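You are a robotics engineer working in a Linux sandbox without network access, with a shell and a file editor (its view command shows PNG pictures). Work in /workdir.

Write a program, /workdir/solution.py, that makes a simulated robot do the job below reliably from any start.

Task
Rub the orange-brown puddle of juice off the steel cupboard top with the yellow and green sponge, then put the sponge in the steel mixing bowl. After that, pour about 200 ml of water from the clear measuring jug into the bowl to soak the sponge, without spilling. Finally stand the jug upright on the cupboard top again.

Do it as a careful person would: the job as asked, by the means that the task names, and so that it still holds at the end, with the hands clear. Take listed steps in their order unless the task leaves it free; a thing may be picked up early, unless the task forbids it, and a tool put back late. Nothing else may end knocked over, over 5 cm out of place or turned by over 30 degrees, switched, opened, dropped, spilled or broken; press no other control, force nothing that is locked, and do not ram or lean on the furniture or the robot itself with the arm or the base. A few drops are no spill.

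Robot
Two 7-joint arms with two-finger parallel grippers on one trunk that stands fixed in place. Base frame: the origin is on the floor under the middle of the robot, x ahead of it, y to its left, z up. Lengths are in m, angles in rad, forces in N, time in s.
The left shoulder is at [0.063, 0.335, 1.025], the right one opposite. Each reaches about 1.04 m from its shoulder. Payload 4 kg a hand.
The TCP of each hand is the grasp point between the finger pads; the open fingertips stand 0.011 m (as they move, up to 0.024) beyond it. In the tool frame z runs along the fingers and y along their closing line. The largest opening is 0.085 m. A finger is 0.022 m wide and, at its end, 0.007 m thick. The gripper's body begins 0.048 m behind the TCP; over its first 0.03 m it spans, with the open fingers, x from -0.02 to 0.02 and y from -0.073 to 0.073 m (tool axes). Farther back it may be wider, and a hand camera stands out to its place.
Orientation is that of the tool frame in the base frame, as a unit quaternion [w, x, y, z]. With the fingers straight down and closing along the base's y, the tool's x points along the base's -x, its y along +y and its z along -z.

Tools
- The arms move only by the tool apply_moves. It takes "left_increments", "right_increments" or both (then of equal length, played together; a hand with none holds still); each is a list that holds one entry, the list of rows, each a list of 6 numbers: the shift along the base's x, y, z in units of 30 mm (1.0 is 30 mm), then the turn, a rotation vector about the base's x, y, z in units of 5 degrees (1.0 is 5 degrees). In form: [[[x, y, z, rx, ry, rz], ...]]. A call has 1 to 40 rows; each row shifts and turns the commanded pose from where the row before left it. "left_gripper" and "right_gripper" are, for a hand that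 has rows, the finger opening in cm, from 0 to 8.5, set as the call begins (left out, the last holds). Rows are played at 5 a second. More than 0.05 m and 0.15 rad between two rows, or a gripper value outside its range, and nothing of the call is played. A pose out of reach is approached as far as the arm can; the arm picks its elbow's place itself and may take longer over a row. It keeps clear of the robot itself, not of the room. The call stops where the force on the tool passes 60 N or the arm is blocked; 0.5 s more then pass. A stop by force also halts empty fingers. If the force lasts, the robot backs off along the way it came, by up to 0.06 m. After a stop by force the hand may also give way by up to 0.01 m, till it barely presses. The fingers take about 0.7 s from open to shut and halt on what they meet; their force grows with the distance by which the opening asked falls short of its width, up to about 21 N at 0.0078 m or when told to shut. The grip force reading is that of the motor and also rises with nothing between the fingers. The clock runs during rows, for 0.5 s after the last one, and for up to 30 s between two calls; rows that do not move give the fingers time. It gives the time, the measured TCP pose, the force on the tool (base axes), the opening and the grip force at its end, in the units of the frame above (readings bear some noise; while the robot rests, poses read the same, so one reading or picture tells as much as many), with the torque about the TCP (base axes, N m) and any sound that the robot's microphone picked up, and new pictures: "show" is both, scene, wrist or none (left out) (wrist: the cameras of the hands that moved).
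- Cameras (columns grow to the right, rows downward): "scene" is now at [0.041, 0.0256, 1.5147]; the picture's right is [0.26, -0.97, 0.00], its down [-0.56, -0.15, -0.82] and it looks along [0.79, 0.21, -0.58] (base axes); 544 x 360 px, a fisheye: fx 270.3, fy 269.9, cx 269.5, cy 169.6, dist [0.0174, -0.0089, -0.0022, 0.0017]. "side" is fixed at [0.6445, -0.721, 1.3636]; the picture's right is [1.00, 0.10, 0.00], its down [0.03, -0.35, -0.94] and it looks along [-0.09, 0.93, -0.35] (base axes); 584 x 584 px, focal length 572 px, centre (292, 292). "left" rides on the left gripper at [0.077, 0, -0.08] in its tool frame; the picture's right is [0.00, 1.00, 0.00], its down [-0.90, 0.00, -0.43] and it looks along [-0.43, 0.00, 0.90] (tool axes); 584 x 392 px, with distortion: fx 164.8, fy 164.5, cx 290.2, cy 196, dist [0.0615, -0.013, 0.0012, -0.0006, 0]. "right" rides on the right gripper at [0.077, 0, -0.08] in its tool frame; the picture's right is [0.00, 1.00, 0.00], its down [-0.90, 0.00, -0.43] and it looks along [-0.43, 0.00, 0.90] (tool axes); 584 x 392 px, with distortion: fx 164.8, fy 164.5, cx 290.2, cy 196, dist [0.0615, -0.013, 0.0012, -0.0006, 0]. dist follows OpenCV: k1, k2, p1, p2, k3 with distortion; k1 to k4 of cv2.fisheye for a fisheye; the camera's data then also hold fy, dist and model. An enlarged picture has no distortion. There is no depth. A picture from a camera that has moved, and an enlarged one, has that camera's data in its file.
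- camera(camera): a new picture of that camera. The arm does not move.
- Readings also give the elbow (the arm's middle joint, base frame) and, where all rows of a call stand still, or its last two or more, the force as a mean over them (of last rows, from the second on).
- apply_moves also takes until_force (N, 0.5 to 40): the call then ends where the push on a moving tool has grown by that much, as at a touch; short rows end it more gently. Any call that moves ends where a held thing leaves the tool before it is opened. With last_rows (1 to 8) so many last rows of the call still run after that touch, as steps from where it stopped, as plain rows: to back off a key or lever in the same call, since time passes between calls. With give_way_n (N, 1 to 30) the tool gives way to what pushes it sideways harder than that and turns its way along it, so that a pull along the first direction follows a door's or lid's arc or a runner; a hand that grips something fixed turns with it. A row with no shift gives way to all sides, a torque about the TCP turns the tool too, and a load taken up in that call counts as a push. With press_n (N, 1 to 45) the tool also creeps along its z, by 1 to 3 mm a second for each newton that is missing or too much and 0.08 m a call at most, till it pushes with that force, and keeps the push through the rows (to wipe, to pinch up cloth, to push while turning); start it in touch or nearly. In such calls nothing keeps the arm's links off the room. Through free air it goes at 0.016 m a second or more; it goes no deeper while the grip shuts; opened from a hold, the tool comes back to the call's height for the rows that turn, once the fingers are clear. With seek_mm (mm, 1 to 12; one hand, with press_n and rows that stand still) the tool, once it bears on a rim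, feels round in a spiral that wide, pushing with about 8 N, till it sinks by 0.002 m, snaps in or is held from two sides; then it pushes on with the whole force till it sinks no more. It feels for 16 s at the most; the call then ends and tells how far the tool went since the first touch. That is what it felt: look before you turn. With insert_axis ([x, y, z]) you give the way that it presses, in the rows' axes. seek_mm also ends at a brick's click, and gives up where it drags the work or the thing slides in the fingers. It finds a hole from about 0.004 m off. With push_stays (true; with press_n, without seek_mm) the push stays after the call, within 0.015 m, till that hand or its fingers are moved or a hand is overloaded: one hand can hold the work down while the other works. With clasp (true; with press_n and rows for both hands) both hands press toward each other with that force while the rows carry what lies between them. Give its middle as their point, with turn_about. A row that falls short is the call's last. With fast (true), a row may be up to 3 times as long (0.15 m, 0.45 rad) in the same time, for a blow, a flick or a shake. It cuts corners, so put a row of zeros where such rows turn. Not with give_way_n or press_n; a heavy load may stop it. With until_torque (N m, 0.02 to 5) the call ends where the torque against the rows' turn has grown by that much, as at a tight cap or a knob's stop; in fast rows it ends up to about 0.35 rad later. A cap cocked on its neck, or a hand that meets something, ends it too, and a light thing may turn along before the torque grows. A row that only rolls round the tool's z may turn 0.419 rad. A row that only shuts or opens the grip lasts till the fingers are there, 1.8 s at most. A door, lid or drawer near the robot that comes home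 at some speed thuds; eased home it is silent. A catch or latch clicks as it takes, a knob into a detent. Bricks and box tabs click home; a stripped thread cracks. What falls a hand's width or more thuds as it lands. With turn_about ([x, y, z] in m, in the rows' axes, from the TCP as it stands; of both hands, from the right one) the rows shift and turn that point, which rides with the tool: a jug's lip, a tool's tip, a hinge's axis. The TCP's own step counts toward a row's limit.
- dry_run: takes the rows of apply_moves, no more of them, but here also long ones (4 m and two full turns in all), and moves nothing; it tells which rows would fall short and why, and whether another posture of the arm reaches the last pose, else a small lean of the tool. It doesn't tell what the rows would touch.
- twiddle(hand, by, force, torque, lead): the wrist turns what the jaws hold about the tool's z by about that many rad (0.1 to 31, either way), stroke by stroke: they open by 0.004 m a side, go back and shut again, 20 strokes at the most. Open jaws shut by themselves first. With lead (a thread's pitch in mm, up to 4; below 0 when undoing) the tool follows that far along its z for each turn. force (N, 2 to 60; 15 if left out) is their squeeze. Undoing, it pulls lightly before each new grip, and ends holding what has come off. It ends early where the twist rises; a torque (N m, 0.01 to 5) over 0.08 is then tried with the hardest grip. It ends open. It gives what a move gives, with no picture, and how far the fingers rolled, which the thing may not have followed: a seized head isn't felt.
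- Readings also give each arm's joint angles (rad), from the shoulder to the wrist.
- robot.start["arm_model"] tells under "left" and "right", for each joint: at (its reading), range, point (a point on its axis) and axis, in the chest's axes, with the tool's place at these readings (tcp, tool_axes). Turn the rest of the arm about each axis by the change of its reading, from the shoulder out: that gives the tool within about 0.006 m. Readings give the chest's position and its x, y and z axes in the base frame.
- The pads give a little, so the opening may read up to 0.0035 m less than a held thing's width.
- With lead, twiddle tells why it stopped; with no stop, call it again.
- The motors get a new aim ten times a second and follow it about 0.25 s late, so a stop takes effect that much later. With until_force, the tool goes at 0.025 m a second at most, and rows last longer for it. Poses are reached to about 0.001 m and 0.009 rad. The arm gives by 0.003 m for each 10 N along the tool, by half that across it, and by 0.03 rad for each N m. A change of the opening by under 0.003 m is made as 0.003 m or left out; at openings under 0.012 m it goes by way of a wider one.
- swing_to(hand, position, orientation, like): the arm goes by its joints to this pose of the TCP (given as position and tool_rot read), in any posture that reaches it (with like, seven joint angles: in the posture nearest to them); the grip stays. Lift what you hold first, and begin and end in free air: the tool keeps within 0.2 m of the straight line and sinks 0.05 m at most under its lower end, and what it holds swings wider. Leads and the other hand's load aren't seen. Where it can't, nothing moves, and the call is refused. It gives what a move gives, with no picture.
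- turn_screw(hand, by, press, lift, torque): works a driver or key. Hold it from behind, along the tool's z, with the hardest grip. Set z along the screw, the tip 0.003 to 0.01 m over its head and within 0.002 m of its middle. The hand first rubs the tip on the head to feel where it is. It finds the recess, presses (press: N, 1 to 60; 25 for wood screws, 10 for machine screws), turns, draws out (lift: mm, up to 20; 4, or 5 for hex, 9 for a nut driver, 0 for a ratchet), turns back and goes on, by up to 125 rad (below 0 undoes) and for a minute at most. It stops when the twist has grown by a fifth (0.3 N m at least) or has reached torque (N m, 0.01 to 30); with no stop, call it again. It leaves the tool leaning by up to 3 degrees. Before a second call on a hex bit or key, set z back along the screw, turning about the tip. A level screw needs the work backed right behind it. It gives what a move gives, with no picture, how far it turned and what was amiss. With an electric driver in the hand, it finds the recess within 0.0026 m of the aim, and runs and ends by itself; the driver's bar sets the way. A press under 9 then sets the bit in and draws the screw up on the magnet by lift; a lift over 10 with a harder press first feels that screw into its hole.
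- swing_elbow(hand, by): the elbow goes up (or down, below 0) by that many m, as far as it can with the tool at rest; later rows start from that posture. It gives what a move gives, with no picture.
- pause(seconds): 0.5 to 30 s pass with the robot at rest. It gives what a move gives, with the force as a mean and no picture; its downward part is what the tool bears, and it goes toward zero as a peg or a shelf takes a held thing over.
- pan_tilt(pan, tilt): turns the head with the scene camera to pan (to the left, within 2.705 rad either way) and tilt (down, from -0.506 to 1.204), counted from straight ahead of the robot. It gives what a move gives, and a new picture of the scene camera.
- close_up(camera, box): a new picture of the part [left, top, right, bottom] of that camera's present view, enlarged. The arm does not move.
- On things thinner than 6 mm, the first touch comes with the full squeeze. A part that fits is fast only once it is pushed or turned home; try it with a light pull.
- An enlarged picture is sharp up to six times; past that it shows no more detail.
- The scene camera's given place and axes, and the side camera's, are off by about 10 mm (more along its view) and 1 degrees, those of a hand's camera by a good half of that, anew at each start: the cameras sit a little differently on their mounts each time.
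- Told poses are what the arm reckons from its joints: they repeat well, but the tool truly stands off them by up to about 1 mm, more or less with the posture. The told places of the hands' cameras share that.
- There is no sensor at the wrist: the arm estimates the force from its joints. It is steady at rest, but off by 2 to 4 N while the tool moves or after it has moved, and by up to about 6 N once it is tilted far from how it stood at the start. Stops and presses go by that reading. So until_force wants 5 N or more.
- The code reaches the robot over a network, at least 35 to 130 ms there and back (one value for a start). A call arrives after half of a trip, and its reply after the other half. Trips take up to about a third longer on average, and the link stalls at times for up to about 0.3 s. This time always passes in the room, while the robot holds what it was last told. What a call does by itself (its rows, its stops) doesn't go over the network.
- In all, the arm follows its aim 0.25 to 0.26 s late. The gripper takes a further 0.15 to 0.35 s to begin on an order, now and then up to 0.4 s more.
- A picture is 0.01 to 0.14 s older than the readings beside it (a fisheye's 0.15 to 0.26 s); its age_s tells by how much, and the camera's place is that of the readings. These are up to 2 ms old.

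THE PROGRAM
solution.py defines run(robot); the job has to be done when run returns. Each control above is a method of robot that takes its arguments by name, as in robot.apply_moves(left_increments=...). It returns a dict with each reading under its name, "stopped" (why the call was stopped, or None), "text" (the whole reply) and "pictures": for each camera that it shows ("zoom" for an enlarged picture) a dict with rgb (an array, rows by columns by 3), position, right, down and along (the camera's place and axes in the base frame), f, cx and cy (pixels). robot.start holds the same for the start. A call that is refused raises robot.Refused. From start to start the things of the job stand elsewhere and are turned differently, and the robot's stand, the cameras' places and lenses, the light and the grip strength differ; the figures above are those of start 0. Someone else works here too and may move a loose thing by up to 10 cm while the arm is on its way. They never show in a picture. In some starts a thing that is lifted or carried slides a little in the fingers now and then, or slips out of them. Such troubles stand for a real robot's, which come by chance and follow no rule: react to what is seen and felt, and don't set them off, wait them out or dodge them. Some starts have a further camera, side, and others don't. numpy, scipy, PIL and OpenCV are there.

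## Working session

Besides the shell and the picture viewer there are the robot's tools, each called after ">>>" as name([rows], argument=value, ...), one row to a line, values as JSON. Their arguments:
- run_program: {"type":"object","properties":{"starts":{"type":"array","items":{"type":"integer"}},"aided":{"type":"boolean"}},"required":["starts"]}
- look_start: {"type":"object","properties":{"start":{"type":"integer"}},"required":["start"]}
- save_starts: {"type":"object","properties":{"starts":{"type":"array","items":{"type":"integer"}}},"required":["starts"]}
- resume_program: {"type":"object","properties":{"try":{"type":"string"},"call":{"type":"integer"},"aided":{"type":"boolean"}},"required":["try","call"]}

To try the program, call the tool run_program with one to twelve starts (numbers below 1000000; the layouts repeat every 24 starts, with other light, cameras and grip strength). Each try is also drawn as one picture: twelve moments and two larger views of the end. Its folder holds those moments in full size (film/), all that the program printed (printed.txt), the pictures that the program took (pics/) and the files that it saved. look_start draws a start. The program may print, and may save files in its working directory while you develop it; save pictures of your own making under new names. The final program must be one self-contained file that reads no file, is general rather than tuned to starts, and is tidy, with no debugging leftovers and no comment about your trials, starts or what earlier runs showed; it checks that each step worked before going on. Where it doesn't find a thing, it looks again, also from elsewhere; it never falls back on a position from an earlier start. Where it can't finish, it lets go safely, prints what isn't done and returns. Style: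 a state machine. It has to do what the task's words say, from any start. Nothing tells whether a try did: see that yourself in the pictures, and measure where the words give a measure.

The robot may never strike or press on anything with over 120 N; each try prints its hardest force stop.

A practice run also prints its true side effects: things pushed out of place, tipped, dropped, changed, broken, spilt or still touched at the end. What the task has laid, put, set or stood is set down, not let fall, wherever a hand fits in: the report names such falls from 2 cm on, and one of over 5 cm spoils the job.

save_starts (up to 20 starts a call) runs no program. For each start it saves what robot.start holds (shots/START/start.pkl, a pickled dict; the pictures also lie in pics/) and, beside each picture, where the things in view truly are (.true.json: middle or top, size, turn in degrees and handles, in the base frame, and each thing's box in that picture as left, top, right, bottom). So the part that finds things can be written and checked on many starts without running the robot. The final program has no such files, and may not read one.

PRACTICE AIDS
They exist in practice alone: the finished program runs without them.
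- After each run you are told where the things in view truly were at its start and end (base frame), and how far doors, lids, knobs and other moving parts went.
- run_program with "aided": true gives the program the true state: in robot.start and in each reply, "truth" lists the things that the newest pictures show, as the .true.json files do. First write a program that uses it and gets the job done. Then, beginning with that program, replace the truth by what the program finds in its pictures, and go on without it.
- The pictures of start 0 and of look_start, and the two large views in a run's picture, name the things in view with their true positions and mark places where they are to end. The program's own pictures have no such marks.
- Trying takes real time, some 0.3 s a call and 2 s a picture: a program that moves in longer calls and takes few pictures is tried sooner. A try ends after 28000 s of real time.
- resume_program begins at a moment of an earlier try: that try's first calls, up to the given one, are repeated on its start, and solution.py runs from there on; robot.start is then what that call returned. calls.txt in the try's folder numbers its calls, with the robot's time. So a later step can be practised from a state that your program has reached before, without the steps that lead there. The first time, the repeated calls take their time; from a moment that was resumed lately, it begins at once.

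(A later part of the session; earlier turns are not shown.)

```bash
cd /workdir && ls -la . src runs && cat src/a_geometry.py
```

```text
.:
total 92
drwxr-xr-x  8 agent agent 4096 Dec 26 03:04 .
drwxr-xr-x 22 root  root  4096 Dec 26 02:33 ..
-rw-r--r--  1 agent agent 6442 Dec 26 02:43 dev.py
-rw-r--r--  1 agent agent  973 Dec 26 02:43 e1.py
-rw-r--r--  1 agent agent 1735 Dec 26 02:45 e2.py
-rw-r--r--  1 agent agent 2049 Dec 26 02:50 e3.py
-rw-r--r--  1 agent agent 2258 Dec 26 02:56 e4.py
-rw-r--r--  1 agent agent 1435 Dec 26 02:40 fit0.py
-rw-r--r--  1 agent agent 2013 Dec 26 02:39 lib.py
-rw-r--r--  1 agent agent  753 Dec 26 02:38 mont.py
-rw-r--r--  1 agent agent 1348 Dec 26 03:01 ov.py
drwxr-xr-x  2 agent agent 4096 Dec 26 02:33 pics
drwxr-xr-x 12 agent agent 4096 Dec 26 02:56 runs
drwxr-xr-x 26 agent agent 4096 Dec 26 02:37 shots
-rw-r--r--  1 agent agent 8700 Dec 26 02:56 solution.py
drwxr-xr-x  2 agent agent 4096 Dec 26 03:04 src
drwxr-xr-x  3 agent agent 4096 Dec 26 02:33 start0
-rw-r--r--  1 agent agent  495 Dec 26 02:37 summ.py
-rw-r--r--  1 agent agent  639 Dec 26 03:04 t1.py
drwxr-xr-x  2 agent agent 4096 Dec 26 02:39 v

runs:
total 48
drwxr-xr-x 12 agent agent 4096 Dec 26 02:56 .
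drwxr-xr-x  8 agent agent 4096 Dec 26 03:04 ..
drwxr-xr-x  4 agent agent 4096 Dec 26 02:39 003_start20
drwxr-xr-x  4 agent agent 4096 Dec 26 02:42 004_start20
drwxr-xr-x  4 agent agent 4096 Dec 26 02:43 005_start20
drwxr-xr-x  4 agent agent 4096 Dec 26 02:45 006_start10
drwxr-xr-x  4 agent agent 4096 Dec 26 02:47 007_start10
drwxr-xr-x  4 agent agent 4096 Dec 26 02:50 008_start10
drwxr-xr-x  4 agent agent 4096 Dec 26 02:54 009_start10
drwxr-xr-x  4 agent agent 4096 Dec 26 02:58 010_start0
drwxr-xr-x  4 agent agent 4096 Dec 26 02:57 010_start22
drwxr-xr-x  4 agent agent 4096 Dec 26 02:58 010_start23

src:
total 32
drwxr-xr-x 2 agent agent  4096 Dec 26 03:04 .
drwxr-xr-x 8 agent agent  4096 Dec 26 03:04 ..
-rw-r--r-- 1 agent agent  8204 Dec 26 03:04 a_geometry.py
-rw-r--r-- 1 agent agent 10840 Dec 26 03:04 c_planning.py
"""Wipe up the juice, put the sponge in the bowl, pour 200 ml on it, stand the jug down.

Parts: geometry and cameras, finding things, planning, driving the robot, the state machine.
Lengths are in m and angles in rad, in the base frame; volumes are in ml.
"""
import itertools

import cv2
import numpy as np
from scipy import ndimage
from scipy.optimize import brentq
from scipy.spatial.transform import Rotation

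# ------------------------------------------------------------------ sizes of the things

TOP_Z = 0.90                                # the cupboard top
TOP_LENGTH, TOP_DEPTH = 1.59, 0.576
SPONGE = np.array([0.090, 0.060, 0.032])
BOWL_R, BOWL_H = 0.128, 0.125
BOWL_WALL = np.array([[0.0, 0.004], [0.045, 0.004], [0.075, 0.020], [0.100, 0.048],
                      [0.115, 0.085], [0.122, 0.122], [0.130, 0.125]])   # radius, height

# The jug's frame: origin under its axis, x toward the spout, z up.
JUG_H, JUG_RIM_R, JUG_FOOT_R, JUG_WALL, JUG_FLOOR = 0.145, 0.060, 0.054, 0.002, 0.003
JUG_LIP = np.array([0.0735, 0.0, 0.144])
HANDLE_R = 0.0955                           # from the axis to the middle of the handle's bar

POUR_ML = 200.0
HANDS = ("left", "right")
UP = np.array([0.0, 0.0, 1.0])
DEG = np.pi / 180


# ------------------------------------------------------------------ geometry

def unit(v):
    v = np.asarray(v, float)
    return v / np.maximum(np.linalg.norm(v, axis=-1, keepdims=True), 1e-12)


def heading(angle):
    """Level unit vector(s) at this angle from the base's x."""
    angle = np.asarray(angle, float)
    return np.stack([np.cos(angle), np.sin(angle), np.zeros_like(angle)], -1)


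def bearing(v):
    return np.arctan2(v[..., 1], v[..., 0])


def wrap(angle, period=2 * np.pi):
    return (angle + period / 2) % period - period / 2


def turn(vector):
    """Rotation matrix of a rotation vector."""
    return Rotation.from_rotvec(np.asarray(vector, float)).as_matrix()


def turn_of(matrix):
    """Rotation vector of a rotation matrix."""
    return Rotation.from_matrix(matrix).as_rotvec()


def at_height(point, z):
    return np.array([point[0], point[1], z], float)


def level_distance(a, b):
    return float(np.hypot(a[0] - b[0], a[1] - b[1]))


def circle(radius, z, count):
    return heading(np.linspace(0, 2 * np.pi, count, endpoint=False)) * radius + UP * z


class Pose:
    """A place and its axes (as columns)."""

    def __init__(self, p, R=None):
        self.p = np.asarray(p, float)
        self.R = np.eye(3) if R is None else np.asarray(R, float)

    def __mul__(self, other):
        return Pose(self.R @ other.p + self.p, self.R @ other.R)

    def inverse(self):
        return Pose(-self.R.T @ self.p, self.R.T)

    def apply(self, points):
        return np.asarray(points, float) @ self.R.T + self.p

    def shifted(self, shift):
        return Pose(self.p + shift, self.R)

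    def back(self, distance):
        """Drawn back along its own z."""
        return Pose(self.p - distance * self.R[:, 2], self.R)

    @property
    def yaw(self):
        return float(bearing(self.R[:, 0]))

    @property
    def tilt(self):
        return float(np.arccos(np.clip(self.R[2, 2], -1, 1)))


def standing(place, yaw):
    """The pose of a thing that stands upright on the top."""
    return Pose(at_height(place, TOP_Z), turn(UP * yaw))


def aim(azimuth, pitch):
    """Tool axes that point along azimuth and down by pitch, the camera on the upper side."""
    z = heading(azimuth) * np.cos(pitch) - UP * np.sin(pitch)
    x = heading(azimuth) * np.sin(pitch) + UP * np.cos(pitch)
    return np.column_stack([x, np.cross(z, x), z])


# ------------------------------------------------------------------ cameras

class View:
    """One picture with its camera. `fix` corrects the camera's told place, in its own axes."""

    def __init__(self, picture, fix=None):
        self.rgb = np.ascontiguousarray(picture["rgb"], np.uint8)
        self.height, self.width = self.rgb.shape[:2]
        axes = np.column_stack([picture["right"], picture["down"], picture["along"]])
        self.told = Pose(picture["position"], turn(turn_of(axes)))
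        self.pose = self.told if fix is None else self.told * fix
        self.f = np.array([picture["f"], picture.get("fy", picture["f"])], float)
        self.centre = np.array([picture["cx"], picture["cy"]], float)
        self.model = picture.get("model")
        self.dist = np.array(picture.get("dist", np.zeros(5)), float)
        self.hidden = np.zeros((self.height, self.width), bool)    # covered by the robot
        self.grey = cv2.cvtColor(self.rgb, cv2.COLOR_RGB2GRAY).astype(np.float32)

    def _bend(self, x, y):
        k1, k2, p1, p2, k3 = self.dist
        r2 = np.minimum(x * x + y * y, 3.6)
        scale = 1 + r2 * (k1 + r2 * (k2 + r2 * k3))
        return scale, 2 * p1 * x * y + p2 * (r2 + 2 * x * x), p1 * (r2 + 2 * y * y) + 2 * p2 * x * y

    def _fisheye_scale(self, angle):
        return 1 + sum(k * angle ** (2 * i + 2) for i, k in enumerate(self.dist))

    def project(self, points):
        """Pixels of points; far outside the picture for what the camera can't see."""
        q = (np.asarray(points, float) - self.pose.p) @ self.pose.R
        x, y, z = q[..., 0], q[..., 1], q[..., 2]
        if self.model == "fisheye":
            r = np.maximum(np.hypot(x, y), 1e-9)
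            angle = np.arctan2(r, z)
            scale = angle * self._fisheye_scale(np.minimum(angle, 1.3)) / r
            x, y = x * scale, y * scale
        else:
            x, y = x / np.maximum(z, 1e-4), y / np.maximum(z, 1e-4)
            if self.model == "radial":
                scale, dx, dy = self._bend(x, y)
                x, y = x * scale + dx, y * scale + dy
        pixels = np.stack([x, y], -1) * self.f + self.centre
        return np.where((z > 0.005)[..., None], np.clip(pixels, -9000, 9000), -9000.0)

    def rays(self, pixels):
        u, v = np.moveaxis((np.asarray(pixels, float) - self.centre) / self.f, -1, 0)
        x, y, z = u, v, np.ones_like(u)
        if self.model == "fisheye":
            angle = bent = np.maximum(np.hypot(u, v), 1e-9)
            for _ in range(6):
                angle = bent / self._fisheye_scale(angle)
            x, y, z = u * np.sin(angle) / bent, v * np.sin(angle) / bent, np.cos(angle)
        elif self.model == "radial":
            for _ in range(10):
                scale, dx, dy = self._bend(x, y)
                x, y = (u - dx) / scale, (v - dy) / scale
        return unit(np.stack([x, y, z], -1) @ self.pose.R.T)

    def on_level(self, pixels, z):
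        """Where the pixels' rays meet the level plane at z."""
        rays = self.rays(pixels)
        return self.pose.p + rays * ((z - self.pose.p[2]) / np.minimum(rays[..., 2], -1e-3))[..., None]

    def sample(self, image, pixels):
        """Values of an image of this view's size at any array of pixels."""
        flat = pixels.reshape(-1, 2).astype(np.float32)
        grid = np.resize(flat, (-(-len(flat) // 1024), 1024, 2))
        values = cv2.remap(image, grid, None, cv2.INTER_LINEAR, borderMode=cv2.BORDER_REPLICATE)
        return values.reshape((-1,) + image.shape[2:])[:len(flat)].reshape(pixels.shape[:-1] + image.shape[2:])

    def sees(self, pixels):
        """Which pixels lie in the picture and are not covered by the robot."""
        u, v = np.moveaxis(np.rint(pixels).astype(int), -1, 0)
        inside = (u >= 2) & (u < self.width - 2) & (v >= 2) & (v < self.height - 2)
        return inside & ~self.hidden[np.clip(v, 0, self.height - 1), np.clip(u, 0, self.width - 1)]

    def pixel_size(self, point):
        """The length that a pixel covers at that point."""
        return float(np.linalg.norm(np.asarray(point) - self.pose.p) / self.f[0])

    def hide(self, centres, radii):
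        """Marks the pixels whose rays meet one of these spheres."""
        v, u = np.mgrid[0:self.height:4, 0:self.width:4]
        rays = self.rays(np.stack([u + 1.5, v + 1.5], -1))
        offsets = centres - self.pose.p
        reach = np.sqrt(np.maximum((offsets ** 2).sum(1) - radii ** 2, 1e-6))
        met = (rays @ offsets.T > reach).any(-1)
        self.hidden |= np.kron(met, np.ones((4, 4), bool))[:self.height, :self.width]
```

```bash
cd /workdir && cat src/c_planning.py
```

```text
# ------------------------------------------------------------------ the arms' shape and motion

def hand_spheres(opening):
    """Spheres (x, y, z, radius) that cover a hand and its wrist, in the tool frame."""
    half, tip = opening / 2, 0.024 - 0.013 * (opening / 0.085) ** 2
    spheres = [(0, 0, -0.085, 0.038), (0, 0, -0.120, 0.045), (0, 0, -0.160, 0.047),
               (0, 0, -0.210, 0.047), (0, 0, -0.260, 0.047), (0, 0, -0.310, 0.055),
               (0.088, 0, -0.092, 0.024), (-0.046, 0, -0.084, 0.021), (-0.046, 0, -0.106, 0.021)]
    for side in (-1, 1):
        spheres += [(0.062, side * 0.025, -0.160, 0.026),
                    (0, side * (0.040 + 0.3 * half), tip - 0.072, 0.014),
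                    (0, side * (0.052 + 0.2 * half), -0.073, 0.013),
                    (0, side * (0.004 + 0.7 * half), -0.040, 0.017)]
        for x in (-0.006, 0.006):
            spheres += [(x, side * (half + 0.004), tip - 0.005, 0.005),
                        (x, side * (half + 0.005), tip - 0.018, 0.006),
                        (x, side * (half + 0.007), tip - 0.032, 0.007),
                        (x, side * (half + 0.024), tip - 0.051, 0.008)]
    return np.array(spheres, float)


class Arm:
    """One arm's kinematics. The methods work on many postures (rows of Q) at once."""

    def __init__(self, start, name):
        model = start["arm_model"][name]
        chest = Pose(start["chest position"], np.array(start["chest axes"], float).T)
        self.low, self.high = np.array(model["range"], float).T
        self._take(chest.apply(model["point"]), unit(model["axis"]) @ chest.R.T,
                   chest * Pose(model["tcp"], np.array(model["tool_axes"], float).T))
        p, R, points, axes = self.forward(-np.array([model["at"]], float))
        self._take(points[0], axes[0], Pose(p[0], R[0]))          # now counted from all joints at 0
        self.shoulder = at_height(self.points[0], self.points[1, 2])
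        self.upper, self.fore, self.hand = np.diff([*self.points[[1, 3, 5], 2], self.tool.p[2]])
        self.sign = np.sign(self.axes[:, 1] + self.axes[:, 2])

    def _take(self, points, axes, tool):
        self.points, self.axes, self.tool = points, axes, Pose(tool.p, turn(turn_of(tool.R)))
        self._cross = np.cross(np.eye(3), axes[:, None, :])
        self._cross2 = self._cross @ self._cross

    def forward(self, Q):
        """Tool places and axes, and the joints' places and axes."""
        R, t = np.broadcast_to(np.eye(3), (len(Q), 3, 3)), np.zeros((len(Q), 3))
        points, axes = [], []
        for i, angle in enumerate(Q.T[:, :, None, None]):
            points.append(R @ self.points[i] + t)
            axes.append(R @ self.axes[i])
            R = R @ (np.eye(3) + np.sin(angle) * self._cross[i] + (1 - np.cos(angle)) * self._cross2[i])
            t = points[-1] - R @ self.points[i]
        return R @ self.tool.p + t, R @ self.tool.R, np.stack(points, 1), np.stack(axes, 1)

    def tool_at(self, q):
        p, R, _, _ = self.forward(np.array([q], float))
        return Pose(p[0], R[0])

    def follow(self, Q, p, R, rounds=3):
        """The postures nearest to Q that put the tool at p, R, and what is left of the error."""
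        for i in range(rounds + 1):
            now_p, now_R, points, axes = self.forward(Q)
            error = np.hstack([p - now_p, 0.3 * turn_of(R @ now_R.transpose(0, 2, 1))])
            if i < rounds:
                Jt = np.concatenate([np.cross(axes, now_p[:, None] - points), 0.3 * axes], 2)
                step = (Jt @ np.linalg.solve(Jt.transpose(0, 2, 1) @ Jt + 2e-4 * np.eye(6), error[..., None]))[..., 0]
                step *= np.minimum(1, 0.4 / np.maximum(np.abs(step).max(1, keepdims=True), 1e-9))
                Q = np.clip(Q + step, self.low, self.high)
        return Q, np.linalg.norm(error, axis=1)

    def elbow_up(self, p, R, flip):
        """Postures for tool poses with the elbow on top; flip picks the wrist's other solution."""
        wrist = p - self.hand * R[:, :, 2] - self.shoulder
        a, b = self.upper, self.fore
        d = np.clip(np.linalg.norm(wrist, axis=1), 0.15, a + b - 0.002)
        q4 = np.pi - np.arccos((a * a + b * b - d * d) / (2 * a * b))
        q2 = np.arccos(unit(wrist)[:, 2]) - np.arccos((a * a + d * d - b * b) / (2 * a * d))
        forearm = Rotation.from_euler("ZY", np.column_stack([bearing(wrist), q2 + q4])).as_matrix()
        M = forearm.transpose(0, 2, 1) @ R @ self.tool.R.T
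        q5 = wrap(np.arctan2(M[:, 1, 2], M[:, 0, 2]) + np.pi * flip)
        q6 = np.arccos(np.clip(M[:, 2, 2], -1, 1)) * (1 - 2 * flip)
        q7 = wrap(np.arctan2(M[:, 2, 1], -M[:, 2, 0]) + np.pi * flip)
        Q = np.column_stack([bearing(wrist), q2, 0 * q2, q4, q5, q6, q7]) * self.sign
        return np.clip(Q, self.low, self.high)

    def spheres(self, Q, carried, count=4):
        """Centres and radii of spheres that cover the links and `carried` (tool frame)."""
        p, R, points, _ = self.forward(Q)
        share = np.linspace(0, 1, count, endpoint=False)[None, :, None]
        links = [points[:, [i]] * (1 - share) + points[:, [i + 2]] * share for i in (1, 3)]
        centres = np.concatenate([carried[:, :3] @ R.transpose(0, 2, 1) + p[:, None], *links], 1)
        return centres, np.concatenate([carried[:, 3], np.full(2 * count, 0.055)])


def distance_to_line(r, z, line):
    """Distance of points (r, z) from a polyline."""
    best = np.inf
    for (r0, z0), (dr, dz) in zip(line[:-1], np.diff(line, axis=0)):
        share = np.clip(((r - r0) * dr + (z - z0) * dz) / (dr * dr + dz * dz), 0, 1)
        best = np.minimum(best, np.hypot(r - r0 - share * dr, z - z0 - share * dz))
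    return best


def distance_to_post(points, place, radius, top):
    side = np.hypot(points[..., 0] - place[0], points[..., 1] - place[1]) - radius
    above = points[..., 2] - top
    return np.hypot(np.maximum(side, 0), np.maximum(above, 0)) + np.minimum(np.maximum(side, above), 0)


class World:
    """What is known to stand where."""

    def __init__(self):
        self.top = None         # pose: the middle of the top's front edge, x toward the wall
        self.bowl = None        # place
        self.jug = None         # pose
        self.posts = []         # other tall things: place, radius, top

    def clearance(self, centres, radii, ignore=()):
        """For each set of spheres, its least distance from everything not ignored."""
        gaps = [distance_to_post(centres, (0, 0), 0.07, 1.6)]
        gaps += [distance_to_post(centres, *post) for post in self.posts]
        if "top" not in ignore:
            gaps.append(centres[..., 2] - TOP_Z + 0.01)
        if self.top is not None:
            gaps.append(TOP_DEPTH + 0.01 - (centres - self.top.p) @ self.top.R[:, 0])
        if self.bowl is not None and "bowl" not in ignore:
            r = np.linalg.norm(centres[..., :2] - self.bowl[:2], axis=-1)
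            wall = BOWL_WALL[3:] if "bowl floor" in ignore else BOWL_WALL
            gaps.append(distance_to_line(r, centres[..., 2] - TOP_Z, wall))
        if self.jug is not None and "jug" not in ignore:
            for x, radius in ((0, JUG_RIM_R), (-0.085, 0.018), (0.06, 0.015)):
                gaps.append(distance_to_post(centres, self.jug.apply([x, 0, 0]), radius, TOP_Z + JUG_H))
        return (np.minimum.reduce(gaps) - radii).min(-1)


class Leg:
    """A straight piece of a route: where it ends and what the hand is like on it."""

    def __init__(self, pose, opening, load=None, ignore=(), steps=3):
        self.pose, self.opening, self.load, self.ignore, self.steps = pose, opening, load, ignore, steps

    def spheres(self):
        hand = hand_spheres(self.opening)
        return hand if self.load is None else np.vstack([hand, self.load])


class Plan:
    """A route that an arm can follow from the posture q, and how awkward it is."""

    def __init__(self, hand, q, legs, cost, **facts):
        self.hand, self.q, self.legs, self.cost = hand, q, legs, cost
        self.poses = [leg.pose for leg in legs]
        self.__dict__.update(facts)


def rate_routes(arm, hand, world, options, q=None):
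    """Plans for those options that the arm can follow, the best first.

    An option is (legs, cost, facts); all have legs of like kinds. With q, the routes begin
    at that posture, else at their first leg's pose in whichever posture suits them.
    """
    if not options:
        return []
    places = np.array([[leg.pose.p for leg in legs] for legs, _, _ in options])
    axes = np.array([[leg.pose.R for leg in legs] for legs, _, _ in options])
    wrists = np.linalg.norm(places - arm.hand * axes[..., 2] - arm.shoulder, axis=-1)
    which = np.flatnonzero(wrists.max(1) < arm.upper + arm.fore - 0.004)
    if not len(which):
        return []
    if q is None:
        flip, which = np.repeat([0, 1], len(which)), np.tile(which, 2)
        p, R = places[which, 0], axes[which, 0]
        Q, _ = arm.follow(arm.elbow_up(p, R, flip), p, R, 6)
    else:
        Q = np.tile(q, (len(which), 1))
        p, R, _, _ = arm.forward(Q)
    first, cost = Q, np.zeros((3, len(which)))       # the worst for joints, clearance and speed
    for i, kind in enumerate(options[0][0]):
        loads = np.array([options[k][0][i].spheres() for k in which])
        shift = places[which, i] - p
        spin = turn_of(axes[which, i] @ R.transpose(0, 2, 1))
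        good = np.ones(len(which), bool)
        for share in np.linspace(0, 1, kind.steps + 1)[1:]:
            now_p, now_R, before = p + share * shift, turn(share * spin) @ R, Q
            Q, error = arm.follow(Q, now_p, now_R)
            centres, radii = arm.spheres(Q, loads[0])
            centres[:, :loads.shape[1]] = loads[..., :3] @ now_R.transpose(0, 2, 1) + now_p[:, None]
            gap = world.clearance(centres, radii, kind.ignore)
            slack = np.minimum(Q - arm.low, arm.high - Q)
            hurry = np.abs(Q - before).max(1) / (0.1 + (np.linalg.norm(spin, axis=1)
                                                        + 4 * np.linalg.norm(shift, axis=1)) / kind.steps)
            good &= (error < 0.003) & (gap > 0.004) & (slack.min(1) > 0.02)
            cost = np.maximum(cost, [(np.maximum(1 - slack / JOINT_COMFORT, 0) ** 2).sum(1) * 3,
                                     np.maximum(1 - gap / 0.035, 0) ** 2 * 3, np.maximum(hurry - 1.2, 0)])
        p, R = places[which, i][good], axes[which, i][good]
        which, Q, first, cost = which[good], Q[good], first[good], cost[:, good]
        if not len(which):
            return []
    plans = [Plan(hand, q0, options[k][0], c + options[k][1], **options[k][2])
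             for k, q0, c in zip(which, first, cost.sum(0))]
    return sorted(plans, key=lambda plan: plan.cost)


JOINT_COMFORT = np.array([1.0, 0.5, 1.5, 0.6, 1.0, 0.35, 1.0])     # liked distance from the joints' ends
```

```bash
cd /workdir && cat dev.py lib.py mont.py summ.py; cat e3.py | head -120
```

```text
import numpy as np, cv2, json
from scipy.spatial.transform import Rotation as Rot
UP=np.array([0,0,1.0])
def unit(v): v=np.asarray(v,float); return v/np.linalg.norm(v)
def hdir(a): return np.array([np.cos(a),np.sin(a),0.0])
def rotv(v): return Rot.from_rotvec(np.asarray(v,float)).as_matrix()
def logr(R): return Rot.from_matrix(R).as_rotvec()
def frame(z,x):
    z=unit(z); x=unit(np.asarray(x,float)-np.dot(x,z)*z); return np.column_stack([x,np.cross(z,x),z])
def aim(az,pitch,cam_up=True):
    z=hdir(az)*np.cos(pitch)-UP*np.sin(pitch); x=hdir(az)*np.sin(pitch)+UP*np.cos(pitch)
    return frame(z,x if cam_up else -x)
def rod(a,t):
    K=np.array([[0,-a[2],a[1]],[a[2],0,-a[0]],[-a[1],a[0],0]]); return np.eye(3)+np.sin(t)*K+(1-np.cos(t))*K@K
class Kin:
    def __init__(s,st,hand):
        m=st['arm_model'][hand]; C=np.array(st['chest axes']).T; o=np.array(st['chest position'])
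        s.at=np.array(m['at']); s.lo,s.hi=np.array(m['range']).T
        s.pt=np.array(m['point'])@C.T+o; s.ax=np.array([unit(a) for a in m['axis']])@C.T
        s.tcp=C@np.array(m['tcp'])+o; s.R=C@np.array(m['tool_axes']).T
    def fk(s,q):
        R=np.eye(3); t=np.zeros(3); P=[];A=[]
        for i in range(7):
            P.append(R@s.pt[i]+t); A.append(R@s.ax[i])
            Ri=rod(s.ax[i],q[i]-s.at[i]); t=R@(s.pt[i]-Ri@s.pt[i])+t; R=R@Ri
        return R@s.tcp+t,R@s.R,np.array(P),np.array(A)
    def ik(s,p,R,q,n=80,margin=0.05):
        q=np.array(q,float)
        for _ in range(n):
            pp,RR,P,A=s.fk(q); e=np.r_[p-pp,0.3*logr(R@RR.T)]
            if np.linalg.norm(e)<3e-4: return q,True
            J=np.vstack([np.cross(A,pp-P).T,0.3*A.T])
            dq=J.T@np.linalg.solve(J@J.T+1e-4*np.eye(6),e)
            q=np.clip(q+dq*min(1,0.3/np.abs(dq).max()),s.lo+margin,s.hi-margin)
        return q,False
class Bot:
    def __init__(s,robot):
        s.r=robot; s.last=robot.start
        s.kin={h:Kin(robot.start,h) for h in('left','right')} if 'arm_model' in robot.start else None
    def call(s,name,**k):
        r=getattr(s.r,name)(**k)
        if 'time_s' in r: s.last=r
        if 'truth' in r: s.truth={t['name']:t for t in r['truth']}
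        if r.get('stopped'): print('STOPPED',name,r['stopped'])
        return r
    def pose(s,h):
        w,x,y,z=s.last[h+'_tool_rot']; return np.array(s.last[h+'_position']),Rot.from_quat([x,y,z,w]).as_matrix()
    def q(s,h): return np.array(s.last[h+'_joint angles'])
    def rows(s,h,way,v=0.04,w=0.13):
        p,R=s.pose(h); rows=[]
        for p1,R1 in way:
            p1=p if p1 is None else np.asarray(p1,float); R1=R if R1 is None else R1
            d=p1-p; r=logr(R1@R.T); n=max(1,int(np.ceil(max(np.linalg.norm(d)/v,np.linalg.norm(r)/w))))
            rows+=[list(np.r_[d/n/0.03,r/n/np.radians(5)])]*n; p,R=p1,R1
        return [[float(a) for a in r] for r in rows]
    def go(s,h,way,v=0.04,w=0.13,grip=None,show=None,hold=0,**k):
        rows=s.rows(h,way,v,w)+[[0]*6]*hold
        while rows:
            a=dict(k); a[h+'_increments']=[rows[:40]]; rows=rows[40:]
            if grip is not None: a[h+'_gripper']=grip
            if show and not rows: a['show']=show
            r=s.call('apply_moves',**a)
            if r.get('stopped'): break
        return r
    def grip(s,h,g,n=6,**k): return s.call('apply_moves',**{h+'_increments':[[[0]*6]*n],h+'_gripper':g},**k)
    def rep(s,h,tag=''):
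        r=s.last; p,R=s.pose(h)
        print(tag,'t',r['time_s'],'p',p,'z',R[:,2].round(3),'x',R[:,0].round(3),'F',r[h+'_contact_force'],r.get(h+'_mean force'),'T',r[h+'_ft_torque'],'w',r[h+'_width'],r[h+'_finger_force'],'q',r[h+'_joint angles'],'el',r[h+'_elbow'],{k:v for k,v in r.items() if 'sound' in k or 'hear' in k})
    def jug(s,tag=''):
        t=s.truth.get('measuring jug'); print(tag,'JUG',t and {k:t[k] for k in t if k not in('name','size','box')})
    def zoom(s,cam,c,P,rad):
        uv=project(c,P); f=c['f']*rad/np.linalg.norm(np.array(P)-c['position'])
        return s.call('close_up',camera=cam,box=[int(uv[0]-f),int(uv[1]-f),int(uv[0]+f),int(uv[1]+f)])
def project(c,P):
    P=np.asarray(P,float)
    q=P-c['position']
    x,y,z=q@c['right'],q@c['down'],q@c['along']
    m=c.get('model')
    if m=='fisheye':
        r=np.hypot(x,y); th=np.arctan2(r,z); k=c['dist']
        td=th*(1+k[0]*th**2+k[1]*th**4+k[2]*th**6+k[3]*th**8)
        s=td/np.maximum(r,1e-9); u,v=x*s,y*s
    else:
        u,v=x/z,y/z
        if m=='radial':
            k1,k2,p1,p2,k3=c['dist']; r2=u*u+v*v; s=1+k1*r2+k2*r2**2+k3*r2**3
            u,v=u*s+2*p1*u*v+p2*(r2+2*u*u), v*s+p1*(r2+2*v*v)+2*p2*u*v
    return np.stack([c['cx']+c['f']*u,c['cy']+c.get('fy',c['f'])*v],-1)
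def ray(c,uv):
    uv=np.asarray(uv,float)
    u=(uv[...,0]-c['cx'])/c['f']; v=(uv[...,1]-c['cy'])/c.get('fy',c['f'])
    m=c.get('model')
    if m=='fisheye':
        td=np.hypot(u,v); th=td.copy(); k=c['dist']
        for _ in range(8): th=td/(1+k[0]*th**2+k[1]*th**4+k[2]*th**6+k[3]*th**8)
        s=np.sin(th)/np.maximum(td,1e-9); x,y,z=u*s,v*s,np.cos(th)
    else:
        x,y=u.copy(),v.copy()
        if m=='radial':
            k1,k2,p1,p2,k3=c['dist']
            for _ in range(12):
                r2=x*x+y*y; s=1+k1*r2+k2*r2**2+k3*r2**3
                x,y=(u-2*p1*x*y-p2*(r2+2*x*x))/s,(v-p1*(r2+2*y*y)-2*p2*x*y)/s
        z=np.ones_like(x)
    d=x[...,None]*c['right']+y[...,None]*c['down']+z[...,None]*c['along']
    return d/np.linalg.norm(d,axis=-1,keepdims=True)
def onplane(c,uv,z):
    d=ray(c,uv); t=(z-c['position'][2])/d[...,2]
    return c['position']+d*t[...,None]
def best_q(kin,p,R,qnear,seeds=40):
    rng=np.random.default_rng(0); best=None
    for i in range(seeds):
        q0=np.array(qnear,float).copy()
        if i: q0+=rng.normal(0,0.5,7); q0[4]=rng.uniform(-2.5,2.5); q0[6]=rng.uniform(-3,3); q0[5]=rng.uniform(-1.5,1.9)
        q,ok=kin.ik(p,R,np.clip(q0,kin.lo+.1,kin.hi-.1),margin=0.1)
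        if not ok: continue
        P=kin.fk(q)[2]
        c=-3*P[3][2]+0.1*np.sum((q/kin.hi)[[0,2,4,6]]**2)+0.2*max(0,abs(q[5])-1.7)
        if best is None or c<best[0]: best=(c,q)
    return None if best is None else best[1]
def quat(R):
    x,y,z,w=Rot.from_matrix(R).as_quat(); return [float(w),float(x),float(y),float(z)]
def swing(b,hand,p,R,q=None):
    if q is None: q=best_q(b.kin[hand],p,R,b.q(hand))
    print('swing to',np.round(p,3),np.round(q,2))
    return b.call('swing_to',hand=hand,position=[float(a) for a in p],orientation=quat(R),like=[float(a) for a in q])
import numpy as np, cv2, json, pickle, glob
from scipy.spatial.transform import Rotation as Rot
def loadpic(p):
    d=json.load(open(p[:-4]+'.json'))
    d={k:(np.array(v,float) if isinstance(v,list) else v) for k,v in d.items()}
    d['rgb']=cv2.imread(p)[:,:,::-1].copy()
    return d
def project(c,P):
    P=np.asarray(P,float)
    q=P-c['position']
    x,y,z=q@c['right'],q@c['down'],q@c['along']
    m=c.get('model')
    if m=='fisheye':
        r=np.hypot(x,y); th=np.arctan2(r,z); k=c['dist']
        td=th*(1+k[0]*th**2+k[1]*th**4+k[2]*th**6+k[3]*th**8)
        s=td/np.maximum(r,1e-9); u,v=x*s,y*s
    else:
        u,v=x/z,y/z
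        if m=='radial':
            k1,k2,p1,p2,k3=c['dist']; r2=u*u+v*v; s=1+k1*r2+k2*r2**2+k3*r2**3
            u,v=u*s+2*p1*u*v+p2*(r2+2*u*u), v*s+p1*(r2+2*v*v)+2*p2*u*v
    return np.stack([c['cx']+c['f']*u,c['cy']+c.get('fy',c['f'])*v],-1)
def ray(c,uv):
    uv=np.asarray(uv,float)
    u=(uv[...,0]-c['cx'])/c['f']; v=(uv[...,1]-c['cy'])/c.get('fy',c['f'])
    m=c.get('model')
    if m=='fisheye':
        td=np.hypot(u,v); th=td.copy(); k=c['dist']
        for _ in range(8): th=td/(1+k[0]*th**2+k[1]*th**4+k[2]*th**6+k[3]*th**8)
        s=np.sin(th)/np.maximum(td,1e-9); x,y,z=u*s,v*s,np.cos(th)
    else:
        x,y=u.copy(),v.copy()
        if m=='radial':
            k1,k2,p1,p2,k3=c['dist']
            for _ in range(12):
                r2=x*x+y*y; s=1+k1*r2+k2*r2**2+k3*r2**3
                x,y=(u-2*p1*x*y-p2*(r2+2*x*x))/s,(v-p1*(r2+2*y*y)-2*p2*x*y)/s
        z=np.ones_like(x)
    d=x[...,None]*c['right']+y[...,None]*c['down']+z[...,None]*c['along']
    return d/np.linalg.norm(d,axis=-1,keepdims=True)
def onplane(c,uv,z):
    d=ray(c,uv); t=(z-c['position'][2])/d[...,2]
    return c['position']+d*t[...,None]
def truth(s):
    T={}
    for f in glob.glob(f'/workdir/shots/{s%24}/pics/*.true.json'):
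        for t in json.load(open(f))['things']: T[t['name']]=t
    return T
def start(s): return pickle.load(open(f'/workdir/shots/{s}/start.pkl','rb'))
import sys,cv2,numpy as np
def mont(files,out,cols=3,scale=1.0,labels=None):
    ims=[cv2.imread(f) if isinstance(f,str) else f for f in files]
    h=max(i.shape[0] for i in ims);w=max(i.shape[1] for i in ims)
    rows=(len(ims)+cols-1)//cols
    M=np.zeros((rows*h,cols*w,3),np.uint8)
    for k,i in enumerate(ims):
        i=i.copy()
        if labels: cv2.putText(i,str(labels[k]),(5,20),0,0.6,(0,0,255),2)
        M[k//cols*h:k//cols*h+i.shape[0],k%cols*w:k%cols*w+i.shape[1]]=i
    if scale!=1: M=cv2.resize(M,None,fx=scale,fy=scale,interpolation=cv2.INTER_AREA if scale<1 else cv2.INTER_CUBIC)
    cv2.imwrite(out,M)
if __name__=='__main__':
    mont(sys.argv[3:],sys.argv[1],int(sys.argv[2]),labels=[f.split('/')[-1][:-4] for f in sys.argv[3:]])
import pickle,json,glob,sys,os
for s in range(24):
    if not os.path.exists(f'shots/{s}'): continue
    d=pickle.load(open(f'shots/{s}/start.pkl','rb'))
    T={}
    for f in glob.glob(f'shots/{s}/pics/*.true.json'):
        for t in json.load(open(f))['things']: T[t['name']]=t
    print(s,list(d['pictures']),d['left_position'],d['right_position'],d['head pan, tilt'],d['chest position'])
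    for n,t in T.items():
        print('    ',n,{k:v for k,v in t.items() if k not in('name','box')})
def run(robot):
    b=Bot(robot); b.truth={t['name']:t for t in robot.start['truth']}
    side=robot.start['pictures']['side']; hand='right'
    B=np.array(b.truth['steel mixing bowl']['centre']); B[2]=0.9
    J=b.truth['measuring jug']; a=np.radians(J['yaw']); h=hdir(a); H=np.array(J['handles'][0]); ax=H-0.0945*h; ax[2]=0.9
    n=np.cross(UP,h); n*=-np.sign(n[0])
    q=b.q('left'); q[0]-=1.7; p,R,_,_=b.kin['left'].fk(q); swing(b,'left',p,R,q)
    R1=aim(np.arctan2(-n[1],-n[0]),np.radians(30))
    G=ax+h*0.0955+UP*0.105-R1[:,2]*0.008
    pre=G-R1[:,2]*0.07
    swing(b,hand,np.array([0.55,-0.25,1.17]),R1)
    r=b.go(hand,[(pre,R1)],grip=2.8,show='wrist'); b.zoom(hand,r['pictures'][hand],ax+UP*0.08+h*0.02,0.14)
    b.go(hand,[(G,R1)],v=0.015,show='wrist'); b.rep(hand,'at'); b.jug()
    b.grip(hand,0); b.rep(hand,'gripped')
    b.zoom('side',side,ax+UP*0.08,0.12); b.jug()
    b.go(hand,[(G+UP*0.18,None)],v=0.01,hold=5,show='wrist'); b.rep(hand,'lifted'); b.jug()
    Rj=frame(UP,-h); lipT=R1.T@(ax-h*0.0735+UP*0.144-G); Rrel=Rj.T@R1
    s=hdir(np.radians(125)); k=np.cross(UP,s)
    def at(th):
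        th=np.radians(th); R=rotv(k*th)@frame(UP,s)@Rrel
        lip=B-0.03*s+UP*(0.125+0.03+max(0.144*np.cos(th)-0.0205*np.sin(th),0.03))
        return lip-R@lipT,R
    b.go(hand,[at(0)],v=0.02,hold=5); b.rep(hand,'over')
    c=B-0.08*s+UP*0.2
    b.zoom('side',side,c+UP*0.03,0.15); b.jug()
    b.go(hand,[at(t) for t in range(3,40,3)],hold=5); 
    for t in (40,43,46,49,52):
        b.go(hand,[at(t)],w=0.015,hold=3,show='wrist'); b.rep(hand,'tilt%d'%t); b.jug()
        b.zoom('side',side,c,0.15)
        b.call('pause',seconds=3); b.rep(hand,'   ')
    print(b.last['text'])
    b.zoom('side',side,c,0.15)
    b.go(hand,[at(t) for t in range(48,-1,-4)],hold=10,show='both'); b.rep(hand,'back'); b.jug()
    b.zoom('side',side,c+UP*0.03,0.15)
    b.go(hand,[(G+UP*0.18,R1)],v=0.02); b.go(hand,[(G+UP*0.02,R1),(G,R1)],v=0.008); b.grip(hand,2.8); b.go(hand,[(pre,R1)],v=0.015,show='wrist'); b.jug()
    b.zoom('side',side,ax+UP*0.08,0.12)
```

```bash
cd /workdir && python3 mont.py v/m.png 2 shots/0/pics/000_scene.png shots/0/pics/000_right.png shots/0/pics/000_left.png shots/0/pics/000_side.png; ls shots/0/pics; cat shots/0/pics/000_scene.json; cat shots/0/pics/000_right.json; python3 -c "
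import json;print(json.dumps(json.load(open('shots/0/pics/000_scene.true.json')))[:2500])"; ls runs/010_start0 runs/010_start0/film; cat runs/010_start0/calls.txt | head -30
```

```text
000_left.json
000_left.png
000_left.true.json
000_right.json
000_right.png
000_right.true.json
000_scene.json
000_scene.png
000_scene.true.json
000_side.json
000_side.png
000_side.true.json
{"position": [0.041, 0.0256, 1.5147], "right": [0.2554, -0.9668, 0.0], "down": [-0.5569, -0.1471, -0.8174], "along": [0.7903, 0.2088, -0.576], "f": 270.3, "cx": 269.5, "cy": 169.6, "fy": 269.9, "dist": [0.0174, -0.0089, -0.0022, 0.0017], "model": "fisheye", "age_s": 0.215}{"position": [0.2878, -0.0912, 1.315], "right": [0.0001, 1.0, 0.0013], "down": [0.9037, -0.0007, 0.4281], "along": [0.4281, 0.0012, -0.9038], "f": 164.8, "cx": 290.2, "cy": 196.0, "fy": 164.5, "dist": [0.0615, -0.013, 0.0012, -0.0006, 0], "model": "radial", "age_s": 0.022}{"time_s": 0.0, "things": [{"name": "sponge", "centre": [0.732, -0.164, 0.916], "corners": [[0.759, -0.117, 0.903], [0.678, -0.157, 0.929], [0.705, -0.211, 0.903], [0.786, -0.171, 0.903]], "top_z": 0.932, "box": [367, 198, 392, 227]}, {"name": "bowl", "top": [0.556, 0.222, 0.904], "size": [0.089, 0.089], "yaw": 169.0}, {"name": "measuring jug", "centre": [0.869, 0.178, 0.972], "size": [0.173, 0.12, 0.145], "yaw": -50.0, "tilt": 0, "foot_top_z": [0.9, 1.045], "handles": [[0.921, 0.116, 0.98]], "box": [266, 136, 309, 185]}, {"name": "steel mixing bowl", "centre": [0.556, 0.222, 0.962], "size": [0.26, 0.256, 0.125], "yaw": 169.0, "tilt": 0, "foot_top_z": [0.9, 1.025], "box": [200, 175, 295, 250]}, {"name": "steel cupboard top", "top": [0.742, -0.05, 0.9], "size": [1.59, 0.576], "yaw": -90.0}]}
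runs/010_start0:
calls.txt
film
film.png
pics
printed.txt
solution.py

runs/010_start0/film:
00_0s.png
01_17s.png
02_24s.png
03_30s.png
04_36s.png
05_43s.png
06_43s.png
07_48s.png
08_54s.png
09_60s.png
10_66s.png
11_69s.png
1 16.6 s swing_to
2 18.7 s apply_moves
3 20.6 s apply_moves
4 24.4 s apply_moves
5 24.4 s close_up
6 25.9 s apply_moves
7 30.0 s apply_moves
8 32.6 s apply_moves
9 32.6 s close_up
10 36.0 s apply_moves
11 36.1 s close_up
12 39.4 s apply_moves
13 39.5 s close_up
14 43.1 s apply_moves
15 43.2 s close_up
16 44.8 s apply_moves
17 46.8 s pause
18 48.4 s apply_moves
19 50.5 s pause
20 51.6 s apply_moves
21 53.7 s pause
22 55.0 s apply_moves
23 57.1 s pause
24 58.1 s apply_moves
25 60.1 s pause
26 61.3 s apply_moves
27 63.4 s pause
28 64.1 s apply_moves
29 66.2 s pause
30 67.2 s apply_moves
```

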